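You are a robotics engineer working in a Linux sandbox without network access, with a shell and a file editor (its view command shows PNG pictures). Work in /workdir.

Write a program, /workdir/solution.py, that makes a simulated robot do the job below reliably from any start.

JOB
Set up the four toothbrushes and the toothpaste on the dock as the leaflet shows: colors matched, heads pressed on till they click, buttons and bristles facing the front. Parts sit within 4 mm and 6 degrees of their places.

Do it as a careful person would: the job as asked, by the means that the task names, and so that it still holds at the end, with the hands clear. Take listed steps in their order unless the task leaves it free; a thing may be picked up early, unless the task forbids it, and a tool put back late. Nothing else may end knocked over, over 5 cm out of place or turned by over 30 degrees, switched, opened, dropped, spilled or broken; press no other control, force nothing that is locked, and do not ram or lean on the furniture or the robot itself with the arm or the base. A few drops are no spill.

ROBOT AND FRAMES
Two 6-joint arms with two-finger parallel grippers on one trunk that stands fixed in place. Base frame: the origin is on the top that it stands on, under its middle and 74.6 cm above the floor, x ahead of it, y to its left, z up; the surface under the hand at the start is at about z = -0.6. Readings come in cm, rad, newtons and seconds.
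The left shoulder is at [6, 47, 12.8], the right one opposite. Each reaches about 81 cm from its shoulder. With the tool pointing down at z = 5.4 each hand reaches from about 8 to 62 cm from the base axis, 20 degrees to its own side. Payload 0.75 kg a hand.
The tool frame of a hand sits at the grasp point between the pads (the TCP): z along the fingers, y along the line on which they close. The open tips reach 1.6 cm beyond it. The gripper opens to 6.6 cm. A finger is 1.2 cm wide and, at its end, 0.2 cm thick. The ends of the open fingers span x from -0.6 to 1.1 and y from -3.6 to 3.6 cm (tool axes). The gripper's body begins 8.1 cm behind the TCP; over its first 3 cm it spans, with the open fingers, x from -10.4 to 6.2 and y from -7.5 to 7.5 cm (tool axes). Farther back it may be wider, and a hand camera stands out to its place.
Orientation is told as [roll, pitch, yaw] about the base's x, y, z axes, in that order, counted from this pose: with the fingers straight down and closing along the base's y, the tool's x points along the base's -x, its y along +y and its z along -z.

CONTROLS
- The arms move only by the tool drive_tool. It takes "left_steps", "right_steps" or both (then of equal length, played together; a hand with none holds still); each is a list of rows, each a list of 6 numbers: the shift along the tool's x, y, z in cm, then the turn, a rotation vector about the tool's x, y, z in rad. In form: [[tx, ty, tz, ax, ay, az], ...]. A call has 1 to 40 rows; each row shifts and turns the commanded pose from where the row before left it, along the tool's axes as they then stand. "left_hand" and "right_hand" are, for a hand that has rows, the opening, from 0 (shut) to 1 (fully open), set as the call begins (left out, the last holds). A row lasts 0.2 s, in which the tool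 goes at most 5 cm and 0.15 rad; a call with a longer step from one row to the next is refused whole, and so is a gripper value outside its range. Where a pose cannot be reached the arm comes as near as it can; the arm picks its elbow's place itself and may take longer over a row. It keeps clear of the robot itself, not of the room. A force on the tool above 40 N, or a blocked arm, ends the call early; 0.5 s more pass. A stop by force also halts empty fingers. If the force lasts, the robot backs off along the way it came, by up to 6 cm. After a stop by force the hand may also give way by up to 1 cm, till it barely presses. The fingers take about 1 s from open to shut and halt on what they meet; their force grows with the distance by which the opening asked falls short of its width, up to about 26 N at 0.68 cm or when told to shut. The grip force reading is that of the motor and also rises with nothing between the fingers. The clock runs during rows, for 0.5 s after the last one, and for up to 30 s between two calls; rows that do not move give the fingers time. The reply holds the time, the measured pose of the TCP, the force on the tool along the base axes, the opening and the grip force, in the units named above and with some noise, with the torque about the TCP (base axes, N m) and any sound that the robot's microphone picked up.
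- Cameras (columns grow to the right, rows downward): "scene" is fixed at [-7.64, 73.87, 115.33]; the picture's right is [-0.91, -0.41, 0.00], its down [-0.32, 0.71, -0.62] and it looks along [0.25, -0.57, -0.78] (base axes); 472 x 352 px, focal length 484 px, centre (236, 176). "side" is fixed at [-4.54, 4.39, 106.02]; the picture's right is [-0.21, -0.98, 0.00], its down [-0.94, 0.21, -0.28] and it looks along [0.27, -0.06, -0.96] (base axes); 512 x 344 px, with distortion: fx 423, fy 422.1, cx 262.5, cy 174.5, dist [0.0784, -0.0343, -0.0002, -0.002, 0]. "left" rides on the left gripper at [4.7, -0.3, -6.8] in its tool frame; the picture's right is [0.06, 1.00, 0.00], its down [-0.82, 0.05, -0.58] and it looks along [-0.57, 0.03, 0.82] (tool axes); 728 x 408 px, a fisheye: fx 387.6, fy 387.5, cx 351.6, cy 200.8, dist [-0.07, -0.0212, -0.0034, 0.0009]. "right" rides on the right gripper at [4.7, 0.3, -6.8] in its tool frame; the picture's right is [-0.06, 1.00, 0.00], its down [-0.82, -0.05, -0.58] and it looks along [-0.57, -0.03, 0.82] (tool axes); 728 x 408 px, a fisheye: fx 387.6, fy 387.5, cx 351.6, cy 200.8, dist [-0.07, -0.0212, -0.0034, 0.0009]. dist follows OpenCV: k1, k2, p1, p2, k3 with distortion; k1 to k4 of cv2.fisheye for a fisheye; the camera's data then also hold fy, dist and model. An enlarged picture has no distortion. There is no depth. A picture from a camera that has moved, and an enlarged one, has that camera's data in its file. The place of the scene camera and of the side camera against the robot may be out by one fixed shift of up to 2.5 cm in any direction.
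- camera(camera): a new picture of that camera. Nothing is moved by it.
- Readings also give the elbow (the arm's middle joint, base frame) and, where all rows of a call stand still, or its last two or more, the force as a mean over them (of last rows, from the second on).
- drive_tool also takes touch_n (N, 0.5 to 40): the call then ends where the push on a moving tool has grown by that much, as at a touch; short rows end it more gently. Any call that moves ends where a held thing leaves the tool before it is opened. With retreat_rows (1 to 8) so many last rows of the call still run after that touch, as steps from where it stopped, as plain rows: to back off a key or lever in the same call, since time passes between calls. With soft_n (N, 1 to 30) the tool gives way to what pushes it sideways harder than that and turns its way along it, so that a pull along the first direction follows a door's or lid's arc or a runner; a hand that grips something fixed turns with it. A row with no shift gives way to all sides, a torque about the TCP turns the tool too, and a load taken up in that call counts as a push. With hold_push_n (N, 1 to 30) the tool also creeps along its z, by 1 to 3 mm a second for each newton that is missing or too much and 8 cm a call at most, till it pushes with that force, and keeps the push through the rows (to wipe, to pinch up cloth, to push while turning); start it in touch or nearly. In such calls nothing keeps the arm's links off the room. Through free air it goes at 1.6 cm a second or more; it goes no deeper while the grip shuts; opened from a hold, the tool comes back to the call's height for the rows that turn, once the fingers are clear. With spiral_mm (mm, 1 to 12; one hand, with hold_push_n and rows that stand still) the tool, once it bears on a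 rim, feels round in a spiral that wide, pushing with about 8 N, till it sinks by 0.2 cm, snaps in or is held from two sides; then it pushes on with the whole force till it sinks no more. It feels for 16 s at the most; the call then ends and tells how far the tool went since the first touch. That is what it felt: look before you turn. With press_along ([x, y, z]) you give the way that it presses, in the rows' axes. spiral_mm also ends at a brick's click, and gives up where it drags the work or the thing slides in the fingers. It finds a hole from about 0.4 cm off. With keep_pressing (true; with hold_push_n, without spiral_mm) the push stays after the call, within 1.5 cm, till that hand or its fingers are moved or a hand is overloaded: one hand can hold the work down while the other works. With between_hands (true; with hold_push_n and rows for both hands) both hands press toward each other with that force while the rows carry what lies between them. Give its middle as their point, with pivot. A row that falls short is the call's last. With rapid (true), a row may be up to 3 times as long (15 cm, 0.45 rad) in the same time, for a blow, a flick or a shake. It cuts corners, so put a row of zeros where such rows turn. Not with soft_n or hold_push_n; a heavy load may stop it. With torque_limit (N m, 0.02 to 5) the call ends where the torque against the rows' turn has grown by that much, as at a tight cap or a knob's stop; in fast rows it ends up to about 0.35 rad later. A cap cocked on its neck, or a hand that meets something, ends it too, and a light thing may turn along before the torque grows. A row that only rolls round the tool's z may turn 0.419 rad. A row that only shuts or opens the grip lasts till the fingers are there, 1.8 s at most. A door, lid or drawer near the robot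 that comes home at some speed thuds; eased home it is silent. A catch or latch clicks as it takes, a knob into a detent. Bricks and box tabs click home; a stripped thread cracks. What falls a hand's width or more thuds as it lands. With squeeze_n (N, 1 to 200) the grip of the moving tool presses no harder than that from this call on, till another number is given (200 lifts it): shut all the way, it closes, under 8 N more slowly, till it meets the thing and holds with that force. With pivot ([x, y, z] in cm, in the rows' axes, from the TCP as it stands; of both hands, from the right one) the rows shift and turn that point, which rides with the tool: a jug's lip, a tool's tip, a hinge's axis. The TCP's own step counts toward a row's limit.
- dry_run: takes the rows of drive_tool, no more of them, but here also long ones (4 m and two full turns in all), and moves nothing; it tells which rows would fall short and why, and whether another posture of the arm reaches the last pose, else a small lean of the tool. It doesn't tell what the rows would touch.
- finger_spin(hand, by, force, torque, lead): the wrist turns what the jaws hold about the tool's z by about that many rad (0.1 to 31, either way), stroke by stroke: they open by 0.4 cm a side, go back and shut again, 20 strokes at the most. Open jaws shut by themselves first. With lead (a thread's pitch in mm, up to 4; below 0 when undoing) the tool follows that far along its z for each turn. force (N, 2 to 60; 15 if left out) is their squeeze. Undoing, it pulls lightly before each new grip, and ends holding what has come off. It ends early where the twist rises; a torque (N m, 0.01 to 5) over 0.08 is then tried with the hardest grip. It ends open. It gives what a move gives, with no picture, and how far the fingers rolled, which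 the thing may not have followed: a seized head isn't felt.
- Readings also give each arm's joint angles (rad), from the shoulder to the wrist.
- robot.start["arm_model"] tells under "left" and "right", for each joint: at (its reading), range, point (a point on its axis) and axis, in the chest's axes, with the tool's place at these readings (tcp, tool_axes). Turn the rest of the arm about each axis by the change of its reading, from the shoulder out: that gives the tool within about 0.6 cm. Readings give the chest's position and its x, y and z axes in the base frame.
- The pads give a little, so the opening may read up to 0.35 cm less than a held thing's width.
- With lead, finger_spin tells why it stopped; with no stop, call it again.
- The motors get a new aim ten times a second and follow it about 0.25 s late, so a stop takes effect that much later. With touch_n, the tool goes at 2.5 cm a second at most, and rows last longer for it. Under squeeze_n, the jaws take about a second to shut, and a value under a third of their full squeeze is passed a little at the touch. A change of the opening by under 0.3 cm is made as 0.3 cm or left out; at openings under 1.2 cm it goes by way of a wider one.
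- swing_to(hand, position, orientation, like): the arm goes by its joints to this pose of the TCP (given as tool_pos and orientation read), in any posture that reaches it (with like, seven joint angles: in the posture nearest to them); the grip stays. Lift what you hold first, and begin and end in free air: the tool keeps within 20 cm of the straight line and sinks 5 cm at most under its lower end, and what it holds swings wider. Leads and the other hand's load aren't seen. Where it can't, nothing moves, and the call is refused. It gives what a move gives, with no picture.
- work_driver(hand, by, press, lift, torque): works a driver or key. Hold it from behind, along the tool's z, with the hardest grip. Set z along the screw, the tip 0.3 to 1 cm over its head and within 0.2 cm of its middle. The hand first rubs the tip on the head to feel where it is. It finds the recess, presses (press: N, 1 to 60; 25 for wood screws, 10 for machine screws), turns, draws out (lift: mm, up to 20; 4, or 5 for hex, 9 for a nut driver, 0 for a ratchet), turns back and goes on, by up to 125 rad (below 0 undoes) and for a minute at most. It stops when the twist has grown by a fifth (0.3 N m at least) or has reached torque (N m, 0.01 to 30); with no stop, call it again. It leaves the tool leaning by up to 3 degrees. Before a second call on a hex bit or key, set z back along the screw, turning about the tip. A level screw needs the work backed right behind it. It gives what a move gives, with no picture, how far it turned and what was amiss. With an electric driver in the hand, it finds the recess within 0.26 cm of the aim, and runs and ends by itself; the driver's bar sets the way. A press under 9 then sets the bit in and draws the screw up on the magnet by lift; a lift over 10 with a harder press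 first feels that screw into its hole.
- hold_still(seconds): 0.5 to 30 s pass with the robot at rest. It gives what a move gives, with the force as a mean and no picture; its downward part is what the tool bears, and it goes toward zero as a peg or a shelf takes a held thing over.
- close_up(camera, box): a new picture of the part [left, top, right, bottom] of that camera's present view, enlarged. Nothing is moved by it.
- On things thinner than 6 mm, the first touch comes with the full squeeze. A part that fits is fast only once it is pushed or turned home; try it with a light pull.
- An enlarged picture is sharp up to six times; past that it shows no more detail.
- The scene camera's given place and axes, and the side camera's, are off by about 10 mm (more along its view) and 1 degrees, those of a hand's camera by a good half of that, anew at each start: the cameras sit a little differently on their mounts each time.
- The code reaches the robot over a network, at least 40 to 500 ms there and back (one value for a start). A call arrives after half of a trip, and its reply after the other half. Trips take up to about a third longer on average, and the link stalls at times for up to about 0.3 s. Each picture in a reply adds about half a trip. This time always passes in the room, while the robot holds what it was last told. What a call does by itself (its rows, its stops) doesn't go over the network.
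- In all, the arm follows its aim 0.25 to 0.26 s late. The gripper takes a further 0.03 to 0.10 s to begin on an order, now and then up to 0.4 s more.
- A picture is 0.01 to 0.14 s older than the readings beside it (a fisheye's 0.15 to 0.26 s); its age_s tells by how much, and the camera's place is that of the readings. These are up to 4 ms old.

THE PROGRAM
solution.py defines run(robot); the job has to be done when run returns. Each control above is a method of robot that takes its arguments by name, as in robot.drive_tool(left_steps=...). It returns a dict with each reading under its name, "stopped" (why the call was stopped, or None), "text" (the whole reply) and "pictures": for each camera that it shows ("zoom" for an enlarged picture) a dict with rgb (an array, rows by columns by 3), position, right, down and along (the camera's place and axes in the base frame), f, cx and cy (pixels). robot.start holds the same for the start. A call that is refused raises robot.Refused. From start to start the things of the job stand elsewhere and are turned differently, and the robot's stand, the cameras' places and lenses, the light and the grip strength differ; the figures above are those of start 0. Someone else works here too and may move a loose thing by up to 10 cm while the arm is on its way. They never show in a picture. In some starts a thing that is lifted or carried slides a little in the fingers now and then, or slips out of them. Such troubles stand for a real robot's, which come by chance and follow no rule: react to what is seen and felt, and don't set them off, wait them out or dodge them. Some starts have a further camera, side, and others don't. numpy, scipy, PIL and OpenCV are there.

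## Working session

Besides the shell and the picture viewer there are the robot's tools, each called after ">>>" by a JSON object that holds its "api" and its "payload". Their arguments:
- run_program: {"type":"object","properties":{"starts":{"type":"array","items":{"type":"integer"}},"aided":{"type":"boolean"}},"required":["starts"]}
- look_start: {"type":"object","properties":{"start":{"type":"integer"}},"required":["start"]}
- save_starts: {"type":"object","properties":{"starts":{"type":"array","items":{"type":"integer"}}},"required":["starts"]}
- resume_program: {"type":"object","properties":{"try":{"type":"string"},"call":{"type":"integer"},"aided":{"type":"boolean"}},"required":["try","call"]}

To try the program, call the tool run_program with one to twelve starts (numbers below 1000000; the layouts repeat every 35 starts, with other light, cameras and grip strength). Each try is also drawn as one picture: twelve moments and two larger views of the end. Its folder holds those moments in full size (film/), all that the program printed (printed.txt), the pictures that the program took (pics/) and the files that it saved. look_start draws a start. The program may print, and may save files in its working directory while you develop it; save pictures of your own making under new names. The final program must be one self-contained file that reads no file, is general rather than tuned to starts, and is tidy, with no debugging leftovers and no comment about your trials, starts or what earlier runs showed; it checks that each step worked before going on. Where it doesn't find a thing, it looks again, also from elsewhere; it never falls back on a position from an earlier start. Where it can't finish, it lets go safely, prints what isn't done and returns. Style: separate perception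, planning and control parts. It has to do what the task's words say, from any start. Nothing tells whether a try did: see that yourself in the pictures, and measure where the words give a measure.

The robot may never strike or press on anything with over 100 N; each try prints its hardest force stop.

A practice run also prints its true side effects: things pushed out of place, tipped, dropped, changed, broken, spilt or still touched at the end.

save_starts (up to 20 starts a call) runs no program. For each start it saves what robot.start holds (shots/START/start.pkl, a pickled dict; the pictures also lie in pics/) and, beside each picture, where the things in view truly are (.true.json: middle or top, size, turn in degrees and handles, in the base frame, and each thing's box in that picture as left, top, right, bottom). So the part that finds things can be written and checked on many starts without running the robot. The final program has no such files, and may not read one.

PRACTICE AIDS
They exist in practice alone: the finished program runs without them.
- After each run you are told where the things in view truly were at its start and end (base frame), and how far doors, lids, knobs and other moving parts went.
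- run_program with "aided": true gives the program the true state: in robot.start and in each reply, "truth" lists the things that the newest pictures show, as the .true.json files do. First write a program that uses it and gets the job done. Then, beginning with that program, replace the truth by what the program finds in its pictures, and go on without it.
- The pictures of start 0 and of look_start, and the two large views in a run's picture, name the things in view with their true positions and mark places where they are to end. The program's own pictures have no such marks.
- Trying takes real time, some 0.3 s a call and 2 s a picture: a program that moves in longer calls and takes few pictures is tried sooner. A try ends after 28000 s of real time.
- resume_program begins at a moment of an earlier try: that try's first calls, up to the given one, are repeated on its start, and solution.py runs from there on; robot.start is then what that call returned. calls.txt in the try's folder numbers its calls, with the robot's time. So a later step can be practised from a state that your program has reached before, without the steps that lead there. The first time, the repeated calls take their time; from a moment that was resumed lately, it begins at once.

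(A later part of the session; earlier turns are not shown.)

```bash
cd /workdir && cat src/20_view.py src/30_fit.py src/35_search.py src/37_detect.py src/38_spin.py
```

```text
# ======================================================================================
# Perception
# ======================================================================================

# Colours as log(red / green) and log(blue / green).
TINTS = {'blue': (-0.6, 0.7), 'pink': (0.24, 0.13), 'green': (-0.6, -0.5), 'orange': (0.42, -0.62),
         'teal': (-1.1, 0.03), 'wood': (0.1, -0.2)}


class View:
    """An undistorted picture with its camera's pose; `free` marks the pixels that the fingers leave."""

    def __init__(self, picture, pose):
        light = cv2.GaussianBlur(np.square(picture['rgb'], dtype=np.float32), (0, 0), 0.8)
        self.rgb = np.rint(np.sqrt(light)).astype(np.uint8)
        self.f = picture['f']
        self.centre = np.array([picture['cx'], picture['cy']]) - 0.5
        self.size = np.array(self.rgb.shape[1::-1])
        self.free = np.ones(self.rgb.shape[:2], np.uint8)
        self.place(pose)

    def place(self, pose):
        self.pose, self.back, self.eye = pose, inverse(pose), pose[:3, 3]

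    def project(self, points):
        local = points @ self.back[:3, :3].T + self.back[:3, 3]
        return local[..., :2] / np.maximum(local[..., 2:], 1e-3) * self.f + self.centre

    def shows(self, points):
        pixels = self.project(points)
        inside = ((pixels > 3) & (pixels < self.size - 4)).all(-1)
        cells = np.where(inside[..., None], pixels + 0.5, 0).astype(int)
        return inside & (self.free[cells[..., 1], cells[..., 0]] > 0)

    def paint(self, mask, corners, value, margin=0):
        """Set the pixels of a mask that a convex body covers."""
        hull = cv2.convexHull(np.clip(self.project(corners) + 0.5, -2e4, 2e4).astype(np.int32))
        cv2.fillConvexPoly(mask, hull, value)
        return cv2.polylines(mask, [hull], True, value, int(2 * margin) + 1)

    def cue(self, colour):
        """How well each pixel goes with a colour, from 0 to 1.  Clear things show only by their edges."""
        rgb = self.rgb.astype(np.float32)
        if colour == 'white':
            grey = np.minimum(np.minimum(rgb[..., 0], rgb[..., 1]), rgb[..., 2])
            return np.log(np.maximum(grey, 60) / 60) / 1.45
        logs = np.log(rgb + 8)
        if colour == 'clear':
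            grey = cv2.GaussianBlur(np.log(rgb @ np.float32([0.2, 0.4, 0.4]) + 30), (0, 0), 1)
            slope = cv2.magnitude(cv2.Sobel(grey, -1, 1, 0), cv2.Sobel(grey, -1, 0, 1)) / 8
            return cv2.dilate(slope / (slope + 0.012), np.ones((5, 5), np.uint8))
        tint = np.float32(TINTS[colour])
        chroma = logs[..., ::2] - logs[..., 1:2]
        along, aside = chroma @ tint / (tint @ tint), chroma @ (tint[::-1] * np.float32([1, -1])) / (tint @ tint)
        return np.clip(np.minimum(along, 1) - np.maximum(np.abs(aside) - 0.2 * along, 0), 0, 1)

    def edges_across(self, pixels, normals, reach, keep=5):
        """Offsets and strengths (0 to 1) of the clearest edges on a line across each pixel."""
        across = np.arange(-reach - 2, reach + 3)[None, :, None] * normals[:, None] + pixels[:, None]
        along = normals[:, None, ::-1] * [1, -1]
        lines = [cv2.remap(self.rgb, (across + side * along).astype(np.float32), None, cv2.INTER_LINEAR,
                           borderMode=cv2.BORDER_REPLICATE).astype(np.float32) for side in (-3, -1, 1, 3)]
        mean = sum(lines) / 4
        light = mean ** 2.4
        rise = norm(light[:, 2:] - light[:, :-2])
        askew = norm(lines[3] - lines[0])[:, 2:-2] / 3
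        before, here, after = rise[:, :-2], rise[:, 1:-1], rise[:, 2:]
        contrast = np.maximum(norm(mean[:, 3:-1] - mean[:, 1:-3]) - askew, 0) / (mean[:, 2:-2].mean(2) + 60)
        strength = np.where((here > before) & (here >= after), contrast ** 2 / (contrast ** 2 + 0.03 ** 2), 0)
        offset = np.arange(-reach, reach + 1) + 0.5 * (after - before) / np.maximum(2 * here - before - after, 1e-3)
        best = np.argsort(strength * (np.abs(np.arange(-reach, reach + 1)) * 0.3 / reach - 1), 1)[:, :keep]
        strength = np.take_along_axis(strength, best, 1)
        return np.where(strength > 0, np.take_along_axis(offset, best, 1), 0).astype(np.float32), strength
class Fit:
    """Where a shape was found: pose, its covariance, the share of its edges that were seen (score),
    and the share that could be seen at all (shown)."""

    def __init__(self, pose, cov, score, shown):
        self.pose, self.cov, self.score, self.shown = pose, cov, score, shown


def hidden(eye, points, screens):
    """Which points lie behind one of the screens, given as (shape, pose)."""
    result = np.zeros(len(points), bool)
    for shape, pose in screens:
        local = apply(inverse(pose), np.vstack([eye, points]))
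        if (local.min(0) < shape.bounds[1]).all() and (local.max(0) > shape.bounds[0]).all():
            result |= shape.hides(local[0], local[1:], 0.03)
    return result


def visible_edges(view, shape, pose, screens):
    """Edge samples of a shape that a view can show, and the share that they are of its outline."""
    samples = shape.outline(apply(inverse(pose), view.eye[None])[0])
    points = apply(pose, samples[:, :3])
    seen = view.shows(points)
    if seen.any():
        seen[seen] = ~hidden(view.eye, points[seen], screens)
    return samples[seen], samples[seen, 6].sum() / (samples[:, 6].sum() + 1e-9)


def edge_motion(view, pose, samples):
    """Pixels and picture normals of edge samples, and how a twist of the pose moves them along these."""
    relative = view.back @ pose
    points = apply(relative, samples[:, :3])
    tangents = samples[:, 3:6] @ relative[:3, :3].T
    flat = points[:, :2] / points[:, 2:]
    along = unit(tangents[:, :2] - flat * tangents[:, 2:])
    normals = np.stack([-along[:, 1], along[:, 0]], 1)
    pull = (np.c_[normals, -(normals * flat).sum(1)] * view.f / points[:, 2:]) @ relative[:3, :3]
    return flat * view.f + view.centre, normals, np.c_[pull, np.cross(samples[:, :3], pull)]


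def align(motion, offsets, strengths, weights, pull, starts, width):
    """Slide edge samples onto picture edges from several starts; return the best step and its information.

    Steps are in units of the prior's deviations, and `pull` is where the prior's middle lies."""
    trust = 60 / max(weights.sum(), 40)
    squares = (motion[:, :, None] * motion[:, None, :]).reshape(len(motion), -1)
    steps = starts
    for sigma in np.geomspace(max(width, 1.5), 1.2, 9 if width > 3 else 4):
        gaps = offsets - (steps @ motion.T).astype(np.float32)[..., None]
        shares = strengths * np.exp(gaps * gaps * np.float32(-0.5 / sigma ** 2))
        match = shares.max(2)
        shares *= (weights * trust / (shares.sum(2) + 0.25))[..., None] / sigma
        information = (shares.sum(2) @ squares).reshape(-1, 6, 6) + np.eye(6)
        steps = np.linalg.solve(information, ((shares * offsets).sum(2) @ motion + pull)[..., None])[..., 0]
    best = np.argmax(match @ weights / weights.sum() - 0.004 * ((steps - pull) ** 2).sum(1))
    return steps[best], information[best], match[best] @ weights / weights.sum()


def fit_shape(views, shape, pose, cov, screens=(), tries=40):
    """Fit a shape to the edges in the views, near a pose with the given covariance.

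    `screens` lists (shape, pose) of things that may hide it."""
    values, vectors = np.linalg.eigh(cov)
    root = vectors * np.sqrt(np.maximum(values, 1e-12))
    scatter = np.random.default_rng(0).normal(size=(tries, 6)) * 1.2
    scatter[0] = 0
    gone = np.zeros(6)
    for scale, count in ((1, tries), (0.25, max(1, tries // 4)), (0, 1)):
        found, shown = [], 0
        for view in views:
            samples, share = visible_edges(view, shape, pose, screens)
            if len(samples) >= 8:
                pixels, normals, motion = edge_motion(view, pose, samples)
                motion = motion @ root
                reach = int(np.clip(2.8 * scale * np.percentile(norm(motion), 80), 6, 110))
                found.append((motion, *view.edges_across(pixels, normals, reach), samples[:, 6]))
                shown = max(shown, share)
        if not found:
            return Fit(pose, cov, 0.0, 0.0)
        motion, offsets, strengths, weights = (np.concatenate(column) for column in zip(*found))
        width = min(0.6 * scale * np.median(norm(motion)), 25)
        step, information, score = align(motion, offsets, strengths, weights, -gone, scale * scatter[:count], width)
        pose = pose @ from_twist(root @ step)
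        gone += step
    return Fit(pose, root @ np.linalg.inv(information) @ root.T, score, shown)
def probe_contrast(view, cue, shape, stance, places):
    """How much more the cue shows on the shape than beside it, and the share of its probes that are
    in view, with the shape in one stance at each of the places (n x 3)."""
    rotation = (view.back @ stance)[:3, :3].astype(np.float32)
    origins = apply(view.back, places + stance[:3, 3]).T.astype(np.float32)
    x, y, z = shape.probes.astype(np.float32).T[..., None]
    across = unit(np.cross(origins.T, rotation[:, 2])).T if shape.slender else rotation[:, 0]
    right, down, depth = (origins[i] + x * across[i] + (y * rotation[i, 1] + z * rotation[i, 2]) for i in range(3))
    scale = np.float32(view.f) / np.maximum(depth, 1)
    column = np.clip(right * scale + float(view.centre[0] + 0.5), 0, cue.shape[1] - 1).astype(np.int32)
    row = np.clip(down * scale + float(view.centre[1] + 0.5), 0, cue.shape[0] - 1).astype(np.int32)
    values = cue.take(row * cue.shape[1] + column)
    seen = values.min(0) >= 0
    contrast = np.clip(np.minimum(values[0], values[1]) - np.maximum(values[2], values[3]), 0, 0.25) * 4
    return (contrast * seen).mean(0), seen.mean(0)


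def scan(views, shape, colour, stances, places, count):
    """The likeliest poses of a shape, among the given stances at the given places."""
    total, seen = np.zeros((2, len(stances), len(places)), np.float32)
    for view in views:
        pixels = view.project(places + [0, 0, apply(stances[0], shape.probes[:, 0])[:, 2].mean()])
        near = np.flatnonzero((np.abs(pixels - view.size / 2) < 0.58 * view.size).all(1))
        if len(near):
            cue = np.where(view.free > 0, view.cue(colour), np.float32(-1))
            cue[[0, -1]] = cue[:, [0, -1]] = -1
            for index, stance in enumerate(stances):
                contrast, share = probe_contrast(view, cue, shape, stance, places[near])
                total[index, near] += contrast
                seen[index, near] += share
    scores = total / (seen + 0.7)
    best, poses = scores.max(0), []
    while len(poses) < count and best.max() > 0.1:
        place = np.argmax(best)
        poses.append(shift(places[place]) @ stances[np.argmax(scores[:, place])])
        best[norm(places - places[place]) < 1.6] = 0
    return poses


def standing(count=1):
    """Upright stances, evenly turned."""
    return turn(2, np.arange(count) * 2 * np.pi / count)


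TURNS = standing(36)


def lying(shape, count, tilt=np.pi / 2):
    """Stances of a slender thing on its side, with its middle over the origin."""
    foot = shape.radius(0) * np.sin(tilt)
    return standing(count) @ shift([-shape.height / 2 * np.sin(tilt), 0, foot]) @ turn(1, tilt)


class Calibration:
    """Finds the errors of both arms, and the dock's place, from the hand cameras' sightings of the dock."""

    def __init__(self, nominal):
        self.nominal = nominal
        self.sightings = {side: [] for side in SIDES}
        self.sizes = np.r_[Kinematics.ERROR_SIZES, Kinematics.ERROR_SIZES, 1e3, 1e3, 1e2]
        self.state = np.zeros(len(self.sizes))
        self.root = np.diag(self.sizes)

    def kinematics(self, side, state=None):
        errors = (self.state if state is None else state)[:36].reshape(2, 18)[SIDES.index(side)]
        return Kinematics(self.nominal[side].base[:3, 3], self.nominal[side].mount, errors)

    def dock_pose(self):
        return upright(*self.state[36:])

    def expected(self, side, q, state):
        """The dock's pose in the camera's frame."""
        return inverse(self.kinematics(side, state).camera(q)) @ upright(*state[36:])

    def doubt(self, side, q):
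        """Covariance of the dock's pose as the camera would see it from joint angles q (... x 6)."""
        back = inverse(self.expected(side, q, self.state))
        root = np.stack([to_twist(back @ self.expected(side, q, self.state + 0.01 * column)) / 0.01
                         for column in self.root.T], -1)
        return root @ np.swapaxes(root, -1, -2)

    def misfits(self, state):
        parts = [state / self.sizes]
        for side, sightings in self.sightings.items():
            if sightings:
                q, seen, weight = (np.array(column) for column in zip(*sightings))
                parts.append((weight @ to_twist(inverse(seen) @ self.expected(side, q, state))[..., None]).ravel())
        return np.concatenate(parts)

    def add(self, side, q, view, fit):
        if not any(self.sightings.values()):
            self.state[36:] = *fit.pose[:2, 3], yaw_of(fit.pose)
        weight = np.linalg.inv(np.linalg.cholesky(0.15 * fit.cov + SIGHTING_NOISE))
        self.sightings[side].append((q, view.back @ fit.pose, weight))
        for loss in ('linear', 'soft_l1'):
            result = least_squares(self.misfits, self.state, loss=loss, f_scale=3, x_scale='jac', max_nfev=6)
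            self.state = result.x
        self.root = np.linalg.cholesky(np.linalg.inv(result.jac.T @ result.jac))


SIGHTING_NOISE = np.diag(np.repeat([0.04, 0.0013], 3) ** 2)
def best_views(views, points, screens, count):
    """The views that show the points largest."""
    def merit(view):
        seen = view.shows(points)
        if seen.any():
            seen &= ~hidden(view.eye, points, screens)
        return seen.mean() ** 2 * view.f / norm(points.mean(0) - view.eye)

    merits = np.array([merit(view) for view in views])
    return [views[index] for index in np.argsort(-merits)[:count] if merits[index] > 0.4 * merits.max()]


def stances_of(shape):
    """The ways a thing may rest: lists of stances, each with how far it may be shifted and turned from them."""
    if shape is TRAY:
        return [(standing(72), [0.6, 0.6, 0.1], [0.003, 0.003, 0.04])]
    if shape is LEAFLET:
        return [(standing(120)[70:110] @ LEAFLET_LEAN, [0.8, 0.8, 0.1], [0.02, 0.02, 0.03])]
    if shape is RING:
        return [(np.array([up(0), up(0.6)]), 0.25, [0.05, 0.05, 0.001])]
    erect = (standing(), [0.25, 0.25, 0.2], [0.01, 0.01, 0.001])
    if shape is HEAD:
        flat = lying(HEAD, 36, 94 * DEG)
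        return [erect, (np.vstack([flat, up(0.6) @ flat]), 0.35, 0.12)]
    return [erect, (lying(shape, 36), [0.4, 0.4, 0.3], 0.07)]


def sightings_of(views, shape, colour, places, screens, count):
    """Fits of a shape at the likeliest places, for one way of resting after the other, best first."""
    for stances, shifts, turns in stances_of(shape):
        fits = []
        for pose in scan(views, shape, colour, stances, places, count):
            points = apply(pose, on_axis(np.linspace(0, shape.height, 5)) if shape.slender else shape.probes[:, 0])
            middle = shift(points.mean(0))
            chosen = best_views(views, points, screens, 4)
            either_way = shape is TRAY or (shape.slender and tilt_of(pose) > 1)
            for start in middle @ standing(2 if either_way else 1) @ inverse(middle) @ pose:
                fits.append(fit_shape(chosen, shape, start, spread(start, middle, shifts, turns), screens, tries=16))
        yield sorted(fits, key=lambda fit: -fit.score)
def front_mask(view, shape, pose):
    """The pixels that show a part's button or bristles."""
    patch, shield = FRONTS[shape]
    mask = view.paint(np.zeros_like(view.free), apply(pose, patch), 1)
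    if apply(inverse(pose), view.eye[None])[0, 1] > patch[:, 1].max():
        view.paint(mask, apply(pose, shield), 0)
    return mask & view.free


def front_evidence(view, shape, colour, pose):
    """For each of the TURNS of a part, the area (cm2) that looks like its front, less the area that does not."""
    cue = view.cue(colour)
    odds = np.clip(4 * (cue - 0.6) if shape is HEAD else 4 * (0.4 - cue), -1, 1)
    masks = (front_mask(view, shape, turned) for turned in pose @ TURNS)
    pixel = norm(apply(pose, FRONTS[shape][0]).mean(0) - view.eye) / view.f
    return np.array([cv2.mean(odds, mask)[0] * cv2.countNonZero(mask) for mask in masks]) * pixel ** 2


def tuft_turn(view, pose):
    """The small turn about its axis that lines a head up with the streaks of its tufts."""
    rows, columns = np.nonzero(front_mask(view, HEAD, pose))
    grey = cv2.GaussianBlur(view.rgb.astype(np.float32).sum(2), (0, 0), 1)
    slopes = np.stack([cv2.Scharr(grey, -1, 1, 0)[rows, columns], cv2.Scharr(grey, -1, 0, 1)[rows, columns]], 1)
    flat = (np.c_[columns, rows] - view.centre) / view.f
    planes = unit(np.c_[slopes, -(slopes * flat).sum(1)]) @ (view.back @ pose)[:3, :3]
    angles = np.arange(-20, 20, 0.25) * DEG
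    askew = planes[:, :2] @ [-np.sin(angles), np.cos(angles)]
    return angles[np.argmax(np.sqrt(norm(slopes)) @ np.exp(-0.5 * (askew / 0.05) ** 2))]
```

```bash
cd /workdir && cat src/50_paths.py src/55_grasps.py src/70_control.py src/80_job.py
```

```text
# ======================================================================================
# Planning
# ======================================================================================

class Space:
    """The room that one arm has among the solids, with a given opening and load (shape, pose in the hand)."""

    FAR = 3.0
    JOINT_REACH = np.array([45, 45, 35, 25, 25, 22])

    def __init__(self, kinematics, solids, opening, load=None, floor=0.0):
        self.kinematics, self.floor = kinematics, floor
        self.solids = [(shape, inverse(pose)) for shape, pose in solids]
        self.balls = hand_balls(opening)
        if load is not None:
            shape, pose = load
            heights = np.arange(0.35, shape.height, 1.0)
            self.balls = np.vstack([self.balls, np.c_[apply(pose, on_axis(heights)), shape.radius(heights)]])

    def clearances(self, q):
        """Middles of the balls that cover the arm, and the free distance round each, for joint angles (n x 6)."""
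        elbow, wrist, tool = self.kinematics.links(q)
        shoulder, elbow, wrist = self.kinematics.base[:3, 3], elbow[:, None, :3, 3], wrist[:, None, :3, 3]
        shares = np.array([[0], [0.18], [0.36], [0.54], [0.72]])
        links = np.hstack([elbow + shares[:-1] * (shoulder - elbow), elbow + shares[1:] * (wrist - elbow)])
        hand = apply(tool, self.balls[:, :3])
        middles, radii = np.hstack([hand, links]), np.r_[self.balls[:, 3], np.full(links.shape[1], 3.5)]
        free = np.hstack([hand[..., 2] - self.floor, links[..., 2]])
        for shape, back in self.solids:
            free = np.minimum(free, shape.distance(middles @ back[:3, :3].T + back[:3, 3], self.FAR + 4))
        squares = (hand * hand).sum(2)[:, :, None] + (links * links).sum(2)[:, None] - 2 * hand @ links.swapaxes(1, 2)
        free[:, :hand.shape[1]] = np.minimum(free[:, :hand.shape[1]], np.sqrt(np.abs(squares.min(2))) - 3.5
                                             + 9 * (self.balls[:, 2] < -13))
        return middles, np.minimum(free - radii, self.FAR)

    def room(self, q):
        """The least free distance for each row of joint angles; -1 where they are out of range."""
        result = np.full(len(q), -1.0)
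        usable = in_range(q)
        if usable.any():
            result[usable] = self.clearances(q[usable])[1].min(1)
        return result

    def length(self, first, last):
        return norm((last - first) * self.JOINT_REACH)

    def waypoints(self, q, count):
        """Random postures near q that are lifted or drawn back from it."""
        tool = self.kinematics.tool(q)
        size = RANDOM.uniform(2, 22, (count, 1))
        away = np.array([0, 0, 1]) - RANDOM.uniform(0, 0.9, (count, 1)) * tool[:3, 2] + RANDOM.normal(0, 0.2, (count, 3))
        tucked = q + size / 22 * (np.r_[q[0], -0.5, 1.2, q[3:]] - q + RANDOM.normal(0, 0.2, (count, 6)))
        return np.vstack([self.kinematics.angles(shift(size * unit(away)) @ tool), tucked])

    def path(self, start, goal):
        """Joint angles, from start to goal, between which the arm can go straight and keep clear."""
        end_middles, end_free = self.clearances(np.array([start, goal]))

        def clear(q, margin):
            middles, free = self.clearances(q)
            needed = end_free[:, None] - 0.1 + 0.06 * margin * (norm(middles - end_middles[:, None]) - 0.5)
            return (free >= np.minimum(needed.min(0), margin)).all(1)

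        for count, margin in ((8, 2.8), (20, 2.4), (40, 1.6), (50, 0.9)):
            nodes = np.vstack([self.waypoints(q, count) for q in (start, goal, (start + goal) / 2)])
            nodes = nodes[in_range(nodes)]
            nodes = np.vstack([start, goal, nodes[clear(nodes, margin)]])
            lengths = self.length(nodes[:, None], nodes) + 6
            checked = np.zeros(lengths.shape, bool)
            for _ in range(8 * count):
                before = dijkstra(lengths, indices=1, return_predecessors=True)[1]
                if before[0] < 0:
                    break
                route = [0]
                while route[-1] != 1:
                    route.append(before[route[-1]])
                for a, b in zip(route, route[1:]):
                    if not checked[a, b] and not clear(np.linspace(nodes[a], nodes[b], int(lengths[a, b])), margin).all():
                        lengths[a, b] = lengths[b, a] = np.inf
                        break
                    checked[a, b] = True
                else:
                    return nodes[route]
        raise Setback('no clear path')


def in_range(q):
    return ((q > JOINT_LOW) & (q < JOINT_HIGH)).all(-1)


def vantages(kinematics, targets, distances, elevations):
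    """Joint angles (nan if out of reach) from which the hand's camera looks at each target from a random side."""
    count = len(targets)
    camera = (shift(targets) @ turn(2, RANDOM.uniform(-np.pi, np.pi, count))
              @ turn(0, np.pi / 2 + RANDOM.uniform(*elevations, count) * DEG) @ turn(2, RANDOM.normal(0, 0.4, count))
              @ shift(on_axis(-RANDOM.uniform(*distances, count))) @ turn(0, -0.08))
    return kinematics.angles(camera @ inverse(kinematics.mount))


def in_frame(camera, points):
    """Which points a hand's camera has in its picture, clear of the open fingers, from each of its poses."""
    local = apply(inverse(camera), points)
    x, y, z = np.abs(local[..., 0]), local[..., 1], local[..., 2]
    return (x < 0.52 * z) & (np.abs(y) < 0.52 * z) & ((y < -0.28 * z) | (x < 0.42 * z + 0.35 * y))
PINCH = np.array([0.3, 0, 0.7])
BACK_OFF = np.array([2.6, 0, -6.5])


class Handling:
    """How a kind of part is handled.

    A hold is (height on the part, pitch of the fingers toward its foot in degrees, cost).  `rise` is how far
    the part slides onto its seat, and `keyed` tells whether it has a front."""

    def __init__(self, holds, squeeze, rise, keyed=False):
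        self.heights, pitches, self.costs = np.array(holds, float).T
        self.grasps = shift(on_axis(self.heights)) @ turn(1, (90 + pitches) * DEG) @ shift(-PINCH)
        self.squeeze, self.rise, self.keyed = squeeze, rise, keyed


HANDLING = {
    HANDLE: Handling([(6, 25, 0.8), (6, 40, 0.3), (6.2, 52, 0), (10.7, 65, 0.3), (10.7, 78, 0.3)], 200, 2.7, keyed=True),
    RING: Handling([(1.05, 30, 0.6), (1.1, 45, 0.2), (1.12, 60, 0), (1.1, 75, 0), (1, 90, 0)], 200, 2.83),
    HEAD: Handling([(height, pitch, 0.3) for height in (2.6, 3.4, 4.2) for pitch in (15, 30)]
                   + [(3.4, 45, 0.1), (3.4, 60, 0), (3.4, 75, 0)], 200, 2.13, keyed=True),
    COVER: Handling([(4.5, 25, 0.3), (5, 40, 0.1), (5.5, 55, 0), (6.5, 70, 0.1)], 8, 7.6),
    PASTE: Handling([(6, 25, 0.8), (6, 40, 0.3), (7, 52, 0), (10.5, 65, 0.3), (11, 78, 0.3)], 200, 2.7)}


def efforts(space, tools, rise):
    """How awkward it is to reach the tool poses, to back off from them and to rise from them; inf if impossible."""
    poses = np.stack([tools @ shift(BACK_OFF), tools @ shift(BACK_OFF / 2), tools, up(rise + 1.5) @ tools], -3)
    q = space.kinematics.angles(poses)
    usable = in_range(q).all(-1) & (np.abs(np.diff(q, axis=-2)).max((-1, -2)) < 0.9)
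    result = np.full(usable.shape, np.inf)
    if usable.any():
        q = q[usable].reshape(-1, 6)
        middles, free = space.clearances(q)
        leeway = ((free + 0.1) / np.minimum(0.1 + 0.1 * norm(middles - middles[:, :1]), 1)).min(1)
        slack = np.minimum(q - JOINT_LOW, JOINT_HIGH - q).min(1)
        cost = np.where((leeway > 0.5) & (slack > 0.04), 0.5 / np.maximum(leeway, 0.5) ** 2 + 0.05 / slack, np.inf)
        result[usable] = cost.reshape(-1, 4).max(1)
    return result


class Route:
    """The cheapest ways to bring a part to its goal: directly, or by standing it down to take it anew.

    `stations` are the poses where it may stand, the goal first; at each it may have any of the TURNS."""

    STOPOVER = 2.0

    def __init__(self, shape, spaces, stations):
        self.handling, self.spaces = HANDLING[shape], spaces
        self.poses = stations[:, None] @ TURNS
        tools = self.poses[:, :, None] @ self.handling.grasps
        effort = np.stack([efforts(space, tools, self.handling.rise) for space in spaces.values()], -1)
        count = len(TURNS)
        # By station, turn of the part, turn of the grasp on the part, hold and arm.
        effort = effort[:, (np.arange(count)[:, None] + np.arange(count)) % count] + self.handling.costs[:, None] / 2
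        self.from_station = np.full(self.poses.shape[:2], np.inf)
        self.from_station[0, :1 if self.handling.keyed else count] = 0
        for _ in range(4):
            self.from_hand = (effort + self.from_station[..., None, None, None]).min((0, 1))
            self.from_station = np.minimum(self.from_station, self.STOPOVER + (effort + self.from_hand).min((2, 3, 4)))

    def pick(self, pose, ground):
        """The cost, the arm and the tool pose of the best grasp of the part, which rests at the given height."""
        tools = pose @ TURNS[:, None] @ self.handling.grasps
        if tilt_of(pose) > 1:
            roll = np.arctan2(pose[2, 1], pose[2, 0])
            tools = pose @ turn(2, wrap(roll * len(TURNS)) / len(TURNS)) @ inverse(pose) @ tools
        tips = apply(tools, finger_hulls(0)[0])[..., 2].min(-1)
        tools[..., 2, 3] += np.maximum(ground + 0.1 - tips, 0)
        level = np.abs(tools[..., 2, 1]) < (0.06 if tilt_of(pose) > 1 else 0.3)
        cost = np.full(self.from_hand.shape, np.inf)
        cost[level] = self.from_hand[level] + np.stack([efforts(space, tools[level], 2) for space in self.spaces.values()], -1)
        best = np.unravel_index(np.argmin(cost + RANDOM.uniform(0, 0.05, cost.shape)), cost.shape)
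        return cost[best], list(self.spaces)[best[2]], tools[best[:2]]

    def place(self, side, in_hand):
        """The cost, the station and the pose of the best place for the part that an arm holds."""
        cost = self.from_station + efforts(self.spaces[side], self.poses @ inverse(in_hand), self.handling.rise)
        best = np.unravel_index(np.argmin(cost), cost.shape)
        return cost[best], best[0], self.poses[best]
# ======================================================================================
# Control
# ======================================================================================

class Arm:
    """One arm with its gripper and camera.  `aim` is the commanded posture, `q` the one that is read."""

    # The soft joints stop short of their aim: by SAG for each N m of weight, and by friction against their way.
    SAG = np.array([0, 2.7, 2.3, 10, 10, 0]) * 1e-3
    LOAD_FRICTION = np.array([0, 1.1, 0.8, 0, 0, 0]) * 1e-3
    FRICTION = np.array([2, 5.2, 3, 2.5, 2.5, 2.4]) * 1e-3

    def __init__(self, robot, side):
        self.robot, self.side = robot, side
        self.lens = robot.start['pictures'][side]
        shoulder = np.add(robot.start['arm_model'][side]['point'][1], robot.start['chest position'])
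        self.nominal = Kinematics(shoulder + BASE_HEIGHT[:3, 3], inverse(self.read_tool(robot.start)) @ read_camera(self.lens))
        self.true = self.nominal
        self.note(robot.start)
        self.aim, self.way, self.trim = None, np.zeros(6), np.zeros(6)
        self.load = None

    def read_tool(self, reply):
        pose = shift(reply[f'{self.side}_tool_pos'])
        pose[:3, :3] = Rotation.from_euler('xyz', reply[f'{self.side}_orientation']).as_matrix()
        return BASE_HEIGHT @ pose @ DOWN

    def note(self, reply):
        self.reply = reply
        self.q = self.nominal.angles(self.read_tool(reply))
        self.width = reply[f'{self.side}_width']

    @property
    def tool(self):
        return self.true.tool(self.q)

    def lead(self, q, way):
        """How far the aim has to lie ahead of the joint angles q, for joints that go the given ways."""
        elbow, wrist, tool = self.nominal.links(q[..., None, :] + np.vstack([np.eye(6), np.zeros(6)]) * 1e-4)
        energy = 0.088 * (elbow[..., 2, 3] - tool[..., 2, 0]) + 0.083 * wrist[..., 2, 3] + 0.034 * tool[..., 2, 3]
        torque = (energy[..., :6] - energy[..., 6:]) / 1e-4
        return self.SAG * torque + way * (self.LOAD_FRICTION * np.abs(torque) + self.FRICTION)

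    def take_aim(self):
        """Command the present posture outright: the aim is not known at the start or after a stop."""
        self.aim = self.q + self.lead(self.q, 0)
        pose = inverse(BASE_HEIGHT) @ self.nominal.tool(self.aim) @ DOWN
        self.note(self.robot.swing_to(
            hand=self.side, position=pose[:3, 3].tolist(), like=np.insert(self.aim * MIRROR[self.side], 2, 0).tolist(),
            orientation=Rotation.from_matrix(pose[:3, :3]).as_euler('xyz').tolist()))

    def send(self, aims, **options):
        """Play the aims, one in each row."""
        for first in range(0, len(aims), 40):
            poses = self.nominal.tool(np.vstack([self.aim, aims[first:first + 40]]))
            rows = to_twist(inverse(poses[:-1]) @ poses[1:]).round(6)
            self.note(self.robot.drive_tool(**{f'{self.side}_steps': rows.tolist()}, **options))
            self.aim = aims[first:first + 40][-1]
            if self.reply['stopped']:
                reason = self.reply['stopped']
                self.take_aim()
                raise Setback(f'the {self.side} arm was stopped: {reason}')

    def follow(self, path, pace=1.0, push=0.0):
        """Go through the joint angles of a path, easing in and out; `push` is added to the last aim."""
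        path = np.vstack([np.linspace(a, b, 12, endpoint=False) for a, b in zip(path, path[1:])] + [path[-1]])
        poses = self.nominal.tool(path)
        steps = to_twist(inverse(poses[:-1]) @ poses[1:])
        effort = np.max([norm(steps[:, :3]) / 3.6, norm(steps[:, 3:]) / 0.115, np.abs(np.diff(path, axis=0)).max(1) / 0.2], 0)
        progress = np.r_[0, np.cumsum(effort + 1e-9)] / pace
        count = int(progress[-1] + 3)
        speeds = np.minimum(np.minimum(np.arange(1, count + 1) / 2, (count - 0.5 - np.arange(count)) / 3), 1)
        marks = np.cumsum(speeds) / speeds.sum()
        q = np.array([np.interp(marks * progress[-1], progress, joint) for joint in path.T]).T
        ways, turning_point = [], self.q
        for row in q:
            moved = np.abs(row - turning_point) > 0.001
            self.way = np.where(moved, np.sign(row - turning_point), self.way)
            turning_point = np.where(moved, row, turning_point)
            ways.append(self.way)
        aims = q + self.lead(q, np.array(ways)) + self.trim + marks[:, None] * push
        self.send(self.shorten(aims))

    def shorten(self, aims):
        """Split the steps between aims that are too long for a row."""
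        aims = np.vstack([self.aim, aims])
        poses = self.nominal.tool(aims)
        steps = to_twist(inverse(poses[:-1]) @ poses[1:])
        counts = 1 + np.maximum(norm(steps[:, :3]) / 4.8, norm(steps[:, 3:]) / 0.145).astype(int)
        return np.vstack([np.linspace(a, b, count + 1)[1:] for a, b, count in zip(aims, aims[1:], counts)])

    def learn(self):
        """After a move through free air, take over part of what the joints fell short by."""
        self.trim += 0.6 * (self.aim - self.q - self.lead(self.q, self.way) - self.trim)

    def line(self, *tools):
        """Joint angles along straight lines from the present pose through the given ones."""
        poses = np.vstack([between(a, b, np.linspace(0.2, 1, 5)) for a, b in zip((self.tool,) + tools, tools)])
        path = np.vstack([self.q, self.true.angles(poses)])
        if not np.abs(np.diff(path, axis=0)).max() < 0.7:
            raise Setback(f'the {self.side} arm cannot go straight there')
        return path

    def slide(self, *tools, pace=0.5):
        self.follow(self.line(*tools), pace)
        self.learn()

    def grip(self, opening, **options):
        self.send(self.aim[None], **{f'{self.side}_hand': float(np.clip(opening / FULL_OPENING, 0, 1))}, **options)

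    def look(self, points=None, breadth=0.54):
        """A view through the hand's camera: enlarged round the points, or else a share of its whole breadth."""
        height, width = self.lens['rgb'].shape[:2]
        pixels = np.c_[self.lens['cx'] + np.array([-0.5, 0.5]) * breadth * width, [0, height]]
        if points is not None:
            local = apply(inverse(self.true.camera(self.q)), points)
            angle = np.minimum(np.arctan2(norm(local[:, :2]), local[:, 2]), 1.2)
            bent = angle * np.polyval([*self.lens['dist'][::-1], 1], angle ** 2)
            pixels = unit(local[:, :2]) * bent[:, None] * self.lens['f'] + [self.lens['cx'], self.lens['cy']]
        low = np.clip(pixels.min(0) - 8, 0, [width - 80, height - 80])
        high = np.clip(pixels.max(0) + 8, low + 80, [width, height])
        picture = self.robot.close_up(camera=self.side, box=[int(edge) for edge in (*low, *high)])['pictures']['zoom']
        self.q = self.nominal.angles(read_camera(picture) @ inverse(self.nominal.mount))
        view = View(picture, self.true.camera(self.q))
        for corners in finger_hulls(self.width):
            view.paint(view.free, apply(self.tool, corners), 0, 0.008 * view.f)
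        return view


BASE_HEIGHT = up(0.6)


def read_camera(picture):
    pose = shift(picture['position'])
    pose[:3, :3] = Rotation.from_matrix(np.array([picture['right'], picture['down'], picture['along']]).T).as_matrix()
    return BASE_HEIGHT @ pose
# ======================================================================================
# The job
# ======================================================================================

WORK_AREA = (-6, -68), (66, 56)
ABOVE_ALL = 19.0


class Cell:
    """The robot at its table: moves the arms safely and keeps the scene up to date."""

    def __init__(self, robot):
        self.arms = {side: Arm(robot, side) for side in SIDES}
        self.scene = Scene({side: arm.nominal.base[:3, 3] for side, arm in self.arms.items()})
        self.floor = ABOVE_ALL
        self.views = []

    def space(self, arm, opening=None, without=(), loaded=True):
        other = SIDES[1 - SIDES.index(arm.side)]
        solids = self.scene.solids(without) + [(PARKED_ARM, self.scene.bases[other])]
        if self.scene.leaflet.pose is None:
            solids.append((Shape('unseen').box([52, -70, 0], [99, 70, 30]), np.eye(4)))
        return Space(arm.true, solids, arm.width if opening is None else opening, arm.load if loaded else None, self.floor)

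    def travel(self, arm, q):
        for other in self.arms.values():
            if other is not arm:
                self.park(other)
        arm.follow(self.space(arm).path(arm.q, q))
        arm.learn()

    def park(self, arm):
        rest = np.array([0, -0.7, 1.7, 0, 1.7, 0])
        if np.abs(arm.q - rest).max() > 0.1:
            arm.follow(self.space(arm).path(arm.q, rest))

    def wake(self):
        """Lift both hands over everything and draw them back."""
        for arm in self.arms.values():
            arm.take_aim()
            arm.grip(FULL_OPENING)
            inward = (arm.true.base - arm.tool)[:3, 3] * [1, 1, 0]
            rise = max(30 - arm.tool[2, 3], 1)
            arm.slide(shift(unit(inward) * max(norm(inward) - 30, 0) + [0, 0, rise]) @ arm.tool, pace=1)

    def find_dock(self, view, places):
        fits = [fit_shape([view], DOCK, pose, spread(pose, pose, [0.5, 0.5, 1.2], [0.06, 0.06, 0.04]), tries=80)
                for pose in scan([view], DOCK, 'white', standing(72)[:36], places, 3) for pose in pose @ standing(2)]
        return max(fits, key=lambda fit: fit.score * (fit.shown > 0.5), default=Fit(None, None, 0, 0))

    def calibrate(self):
        """Sight the dock from many sides with each hand, to learn where the hands and cameras truly are."""
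        calibration = Calibration({side: arm.nominal for side, arm in self.arms.items()})
        dock, taken = self.scene.dock, []
        for side, arm in self.arms.items():
            for _ in range(30):
                if len(calibration.sightings[side]) == 10:
                    break
                unknown = dock.pose is None
                target = [31, 4, 0] + RANDOM.normal(0, min(2 * len(taken), 9), 3) * [1, 1, 0] if unknown else dock.middle
                q = vantages(arm.true, target + RANDOM.normal(0, 1, (900, 3)), (36, 42) if unknown else (26, 38), (40, 88))
                q = q[self.space(arm).room(q) > 2][:150]
                if unknown:
                    worth = -arm.true.camera(q)[:, 2, 2]
                else:
                    worth = np.linalg.slogdet(calibration.doubt(side, q) + SIGHTING_NOISE)[1] - 0.5 * norm(q - arm.q)
                self.travel(arm, q[np.argmax(worth)])
                view = arm.look(breadth=0.74)
                view.q, view.side = arm.q, side
                taken.append((view, arm, arm.q))
                fit = Fit(None, None, 0, 0)
                if not unknown:
                    fit = fit_shape([view], DOCK, dock.pose, calibration.doubt(side, arm.q) + 9 * SIGHTING_NOISE, tries=80)
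                if fit.score < 0.7 or len(calibration.sightings[side]) < 3:
                    places = np.pad(grid((8, -25), (52, 32), 1), ((0, 0), (0, 1)))
                    fit = max(fit, self.find_dock(view, places), key=lambda fit: fit.score)
                LOG('cal', side, len(q), fit.score, fit.shown)
                if fit.score > 0.6 and fit.shown > 0.5:
                    calibration.add(side, arm.q, view, fit)
                    dock.pose = calibration.dock_pose()
                    for each in self.arms.values():
                        each.true = calibration.kinematics(each.side)
            else:
                raise Setback('the dock was not found')
        for view, arm, q in taken:
            view.place(arm.true.camera(q))
            self.views.append(view)
        LOG('state', calibration.state, norm(calibration.root))

    def survey(self, points, count):
        """Take new views that together show the points (n x 3) best."""
        views, seen = [], np.zeros(len(points))
        for arm in sorted(self.arms.values(), key=lambda arm: -abs(arm.q[0])):
            own = points[:, 1] * np.sign(arm.true.base[1, 3]) >= 0
            for _ in range(round(count * own.mean())):
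                q = vantages(arm.true, RANDOM.choice(points[own], 500), (28, 42), (50, 80))
                q = q[self.space(arm).room(q) > 2]
                cameras = arm.true.camera(q)
                gain = in_frame(cameras, points) * np.minimum(1, 40 / norm(points - cameras[:, None, :3, 3])) ** 3
                worth = gain[:, own] @ 0.25 ** seen[own]
                best = np.argmax(worth * (1 - 0.04 * norm(q - arm.q)))
                self.travel(arm, q[best])
                views.append(arm.look())
                views[-1].q, views[-1].side = arm.q, arm.side
                seen += gain[best]
        return views
```

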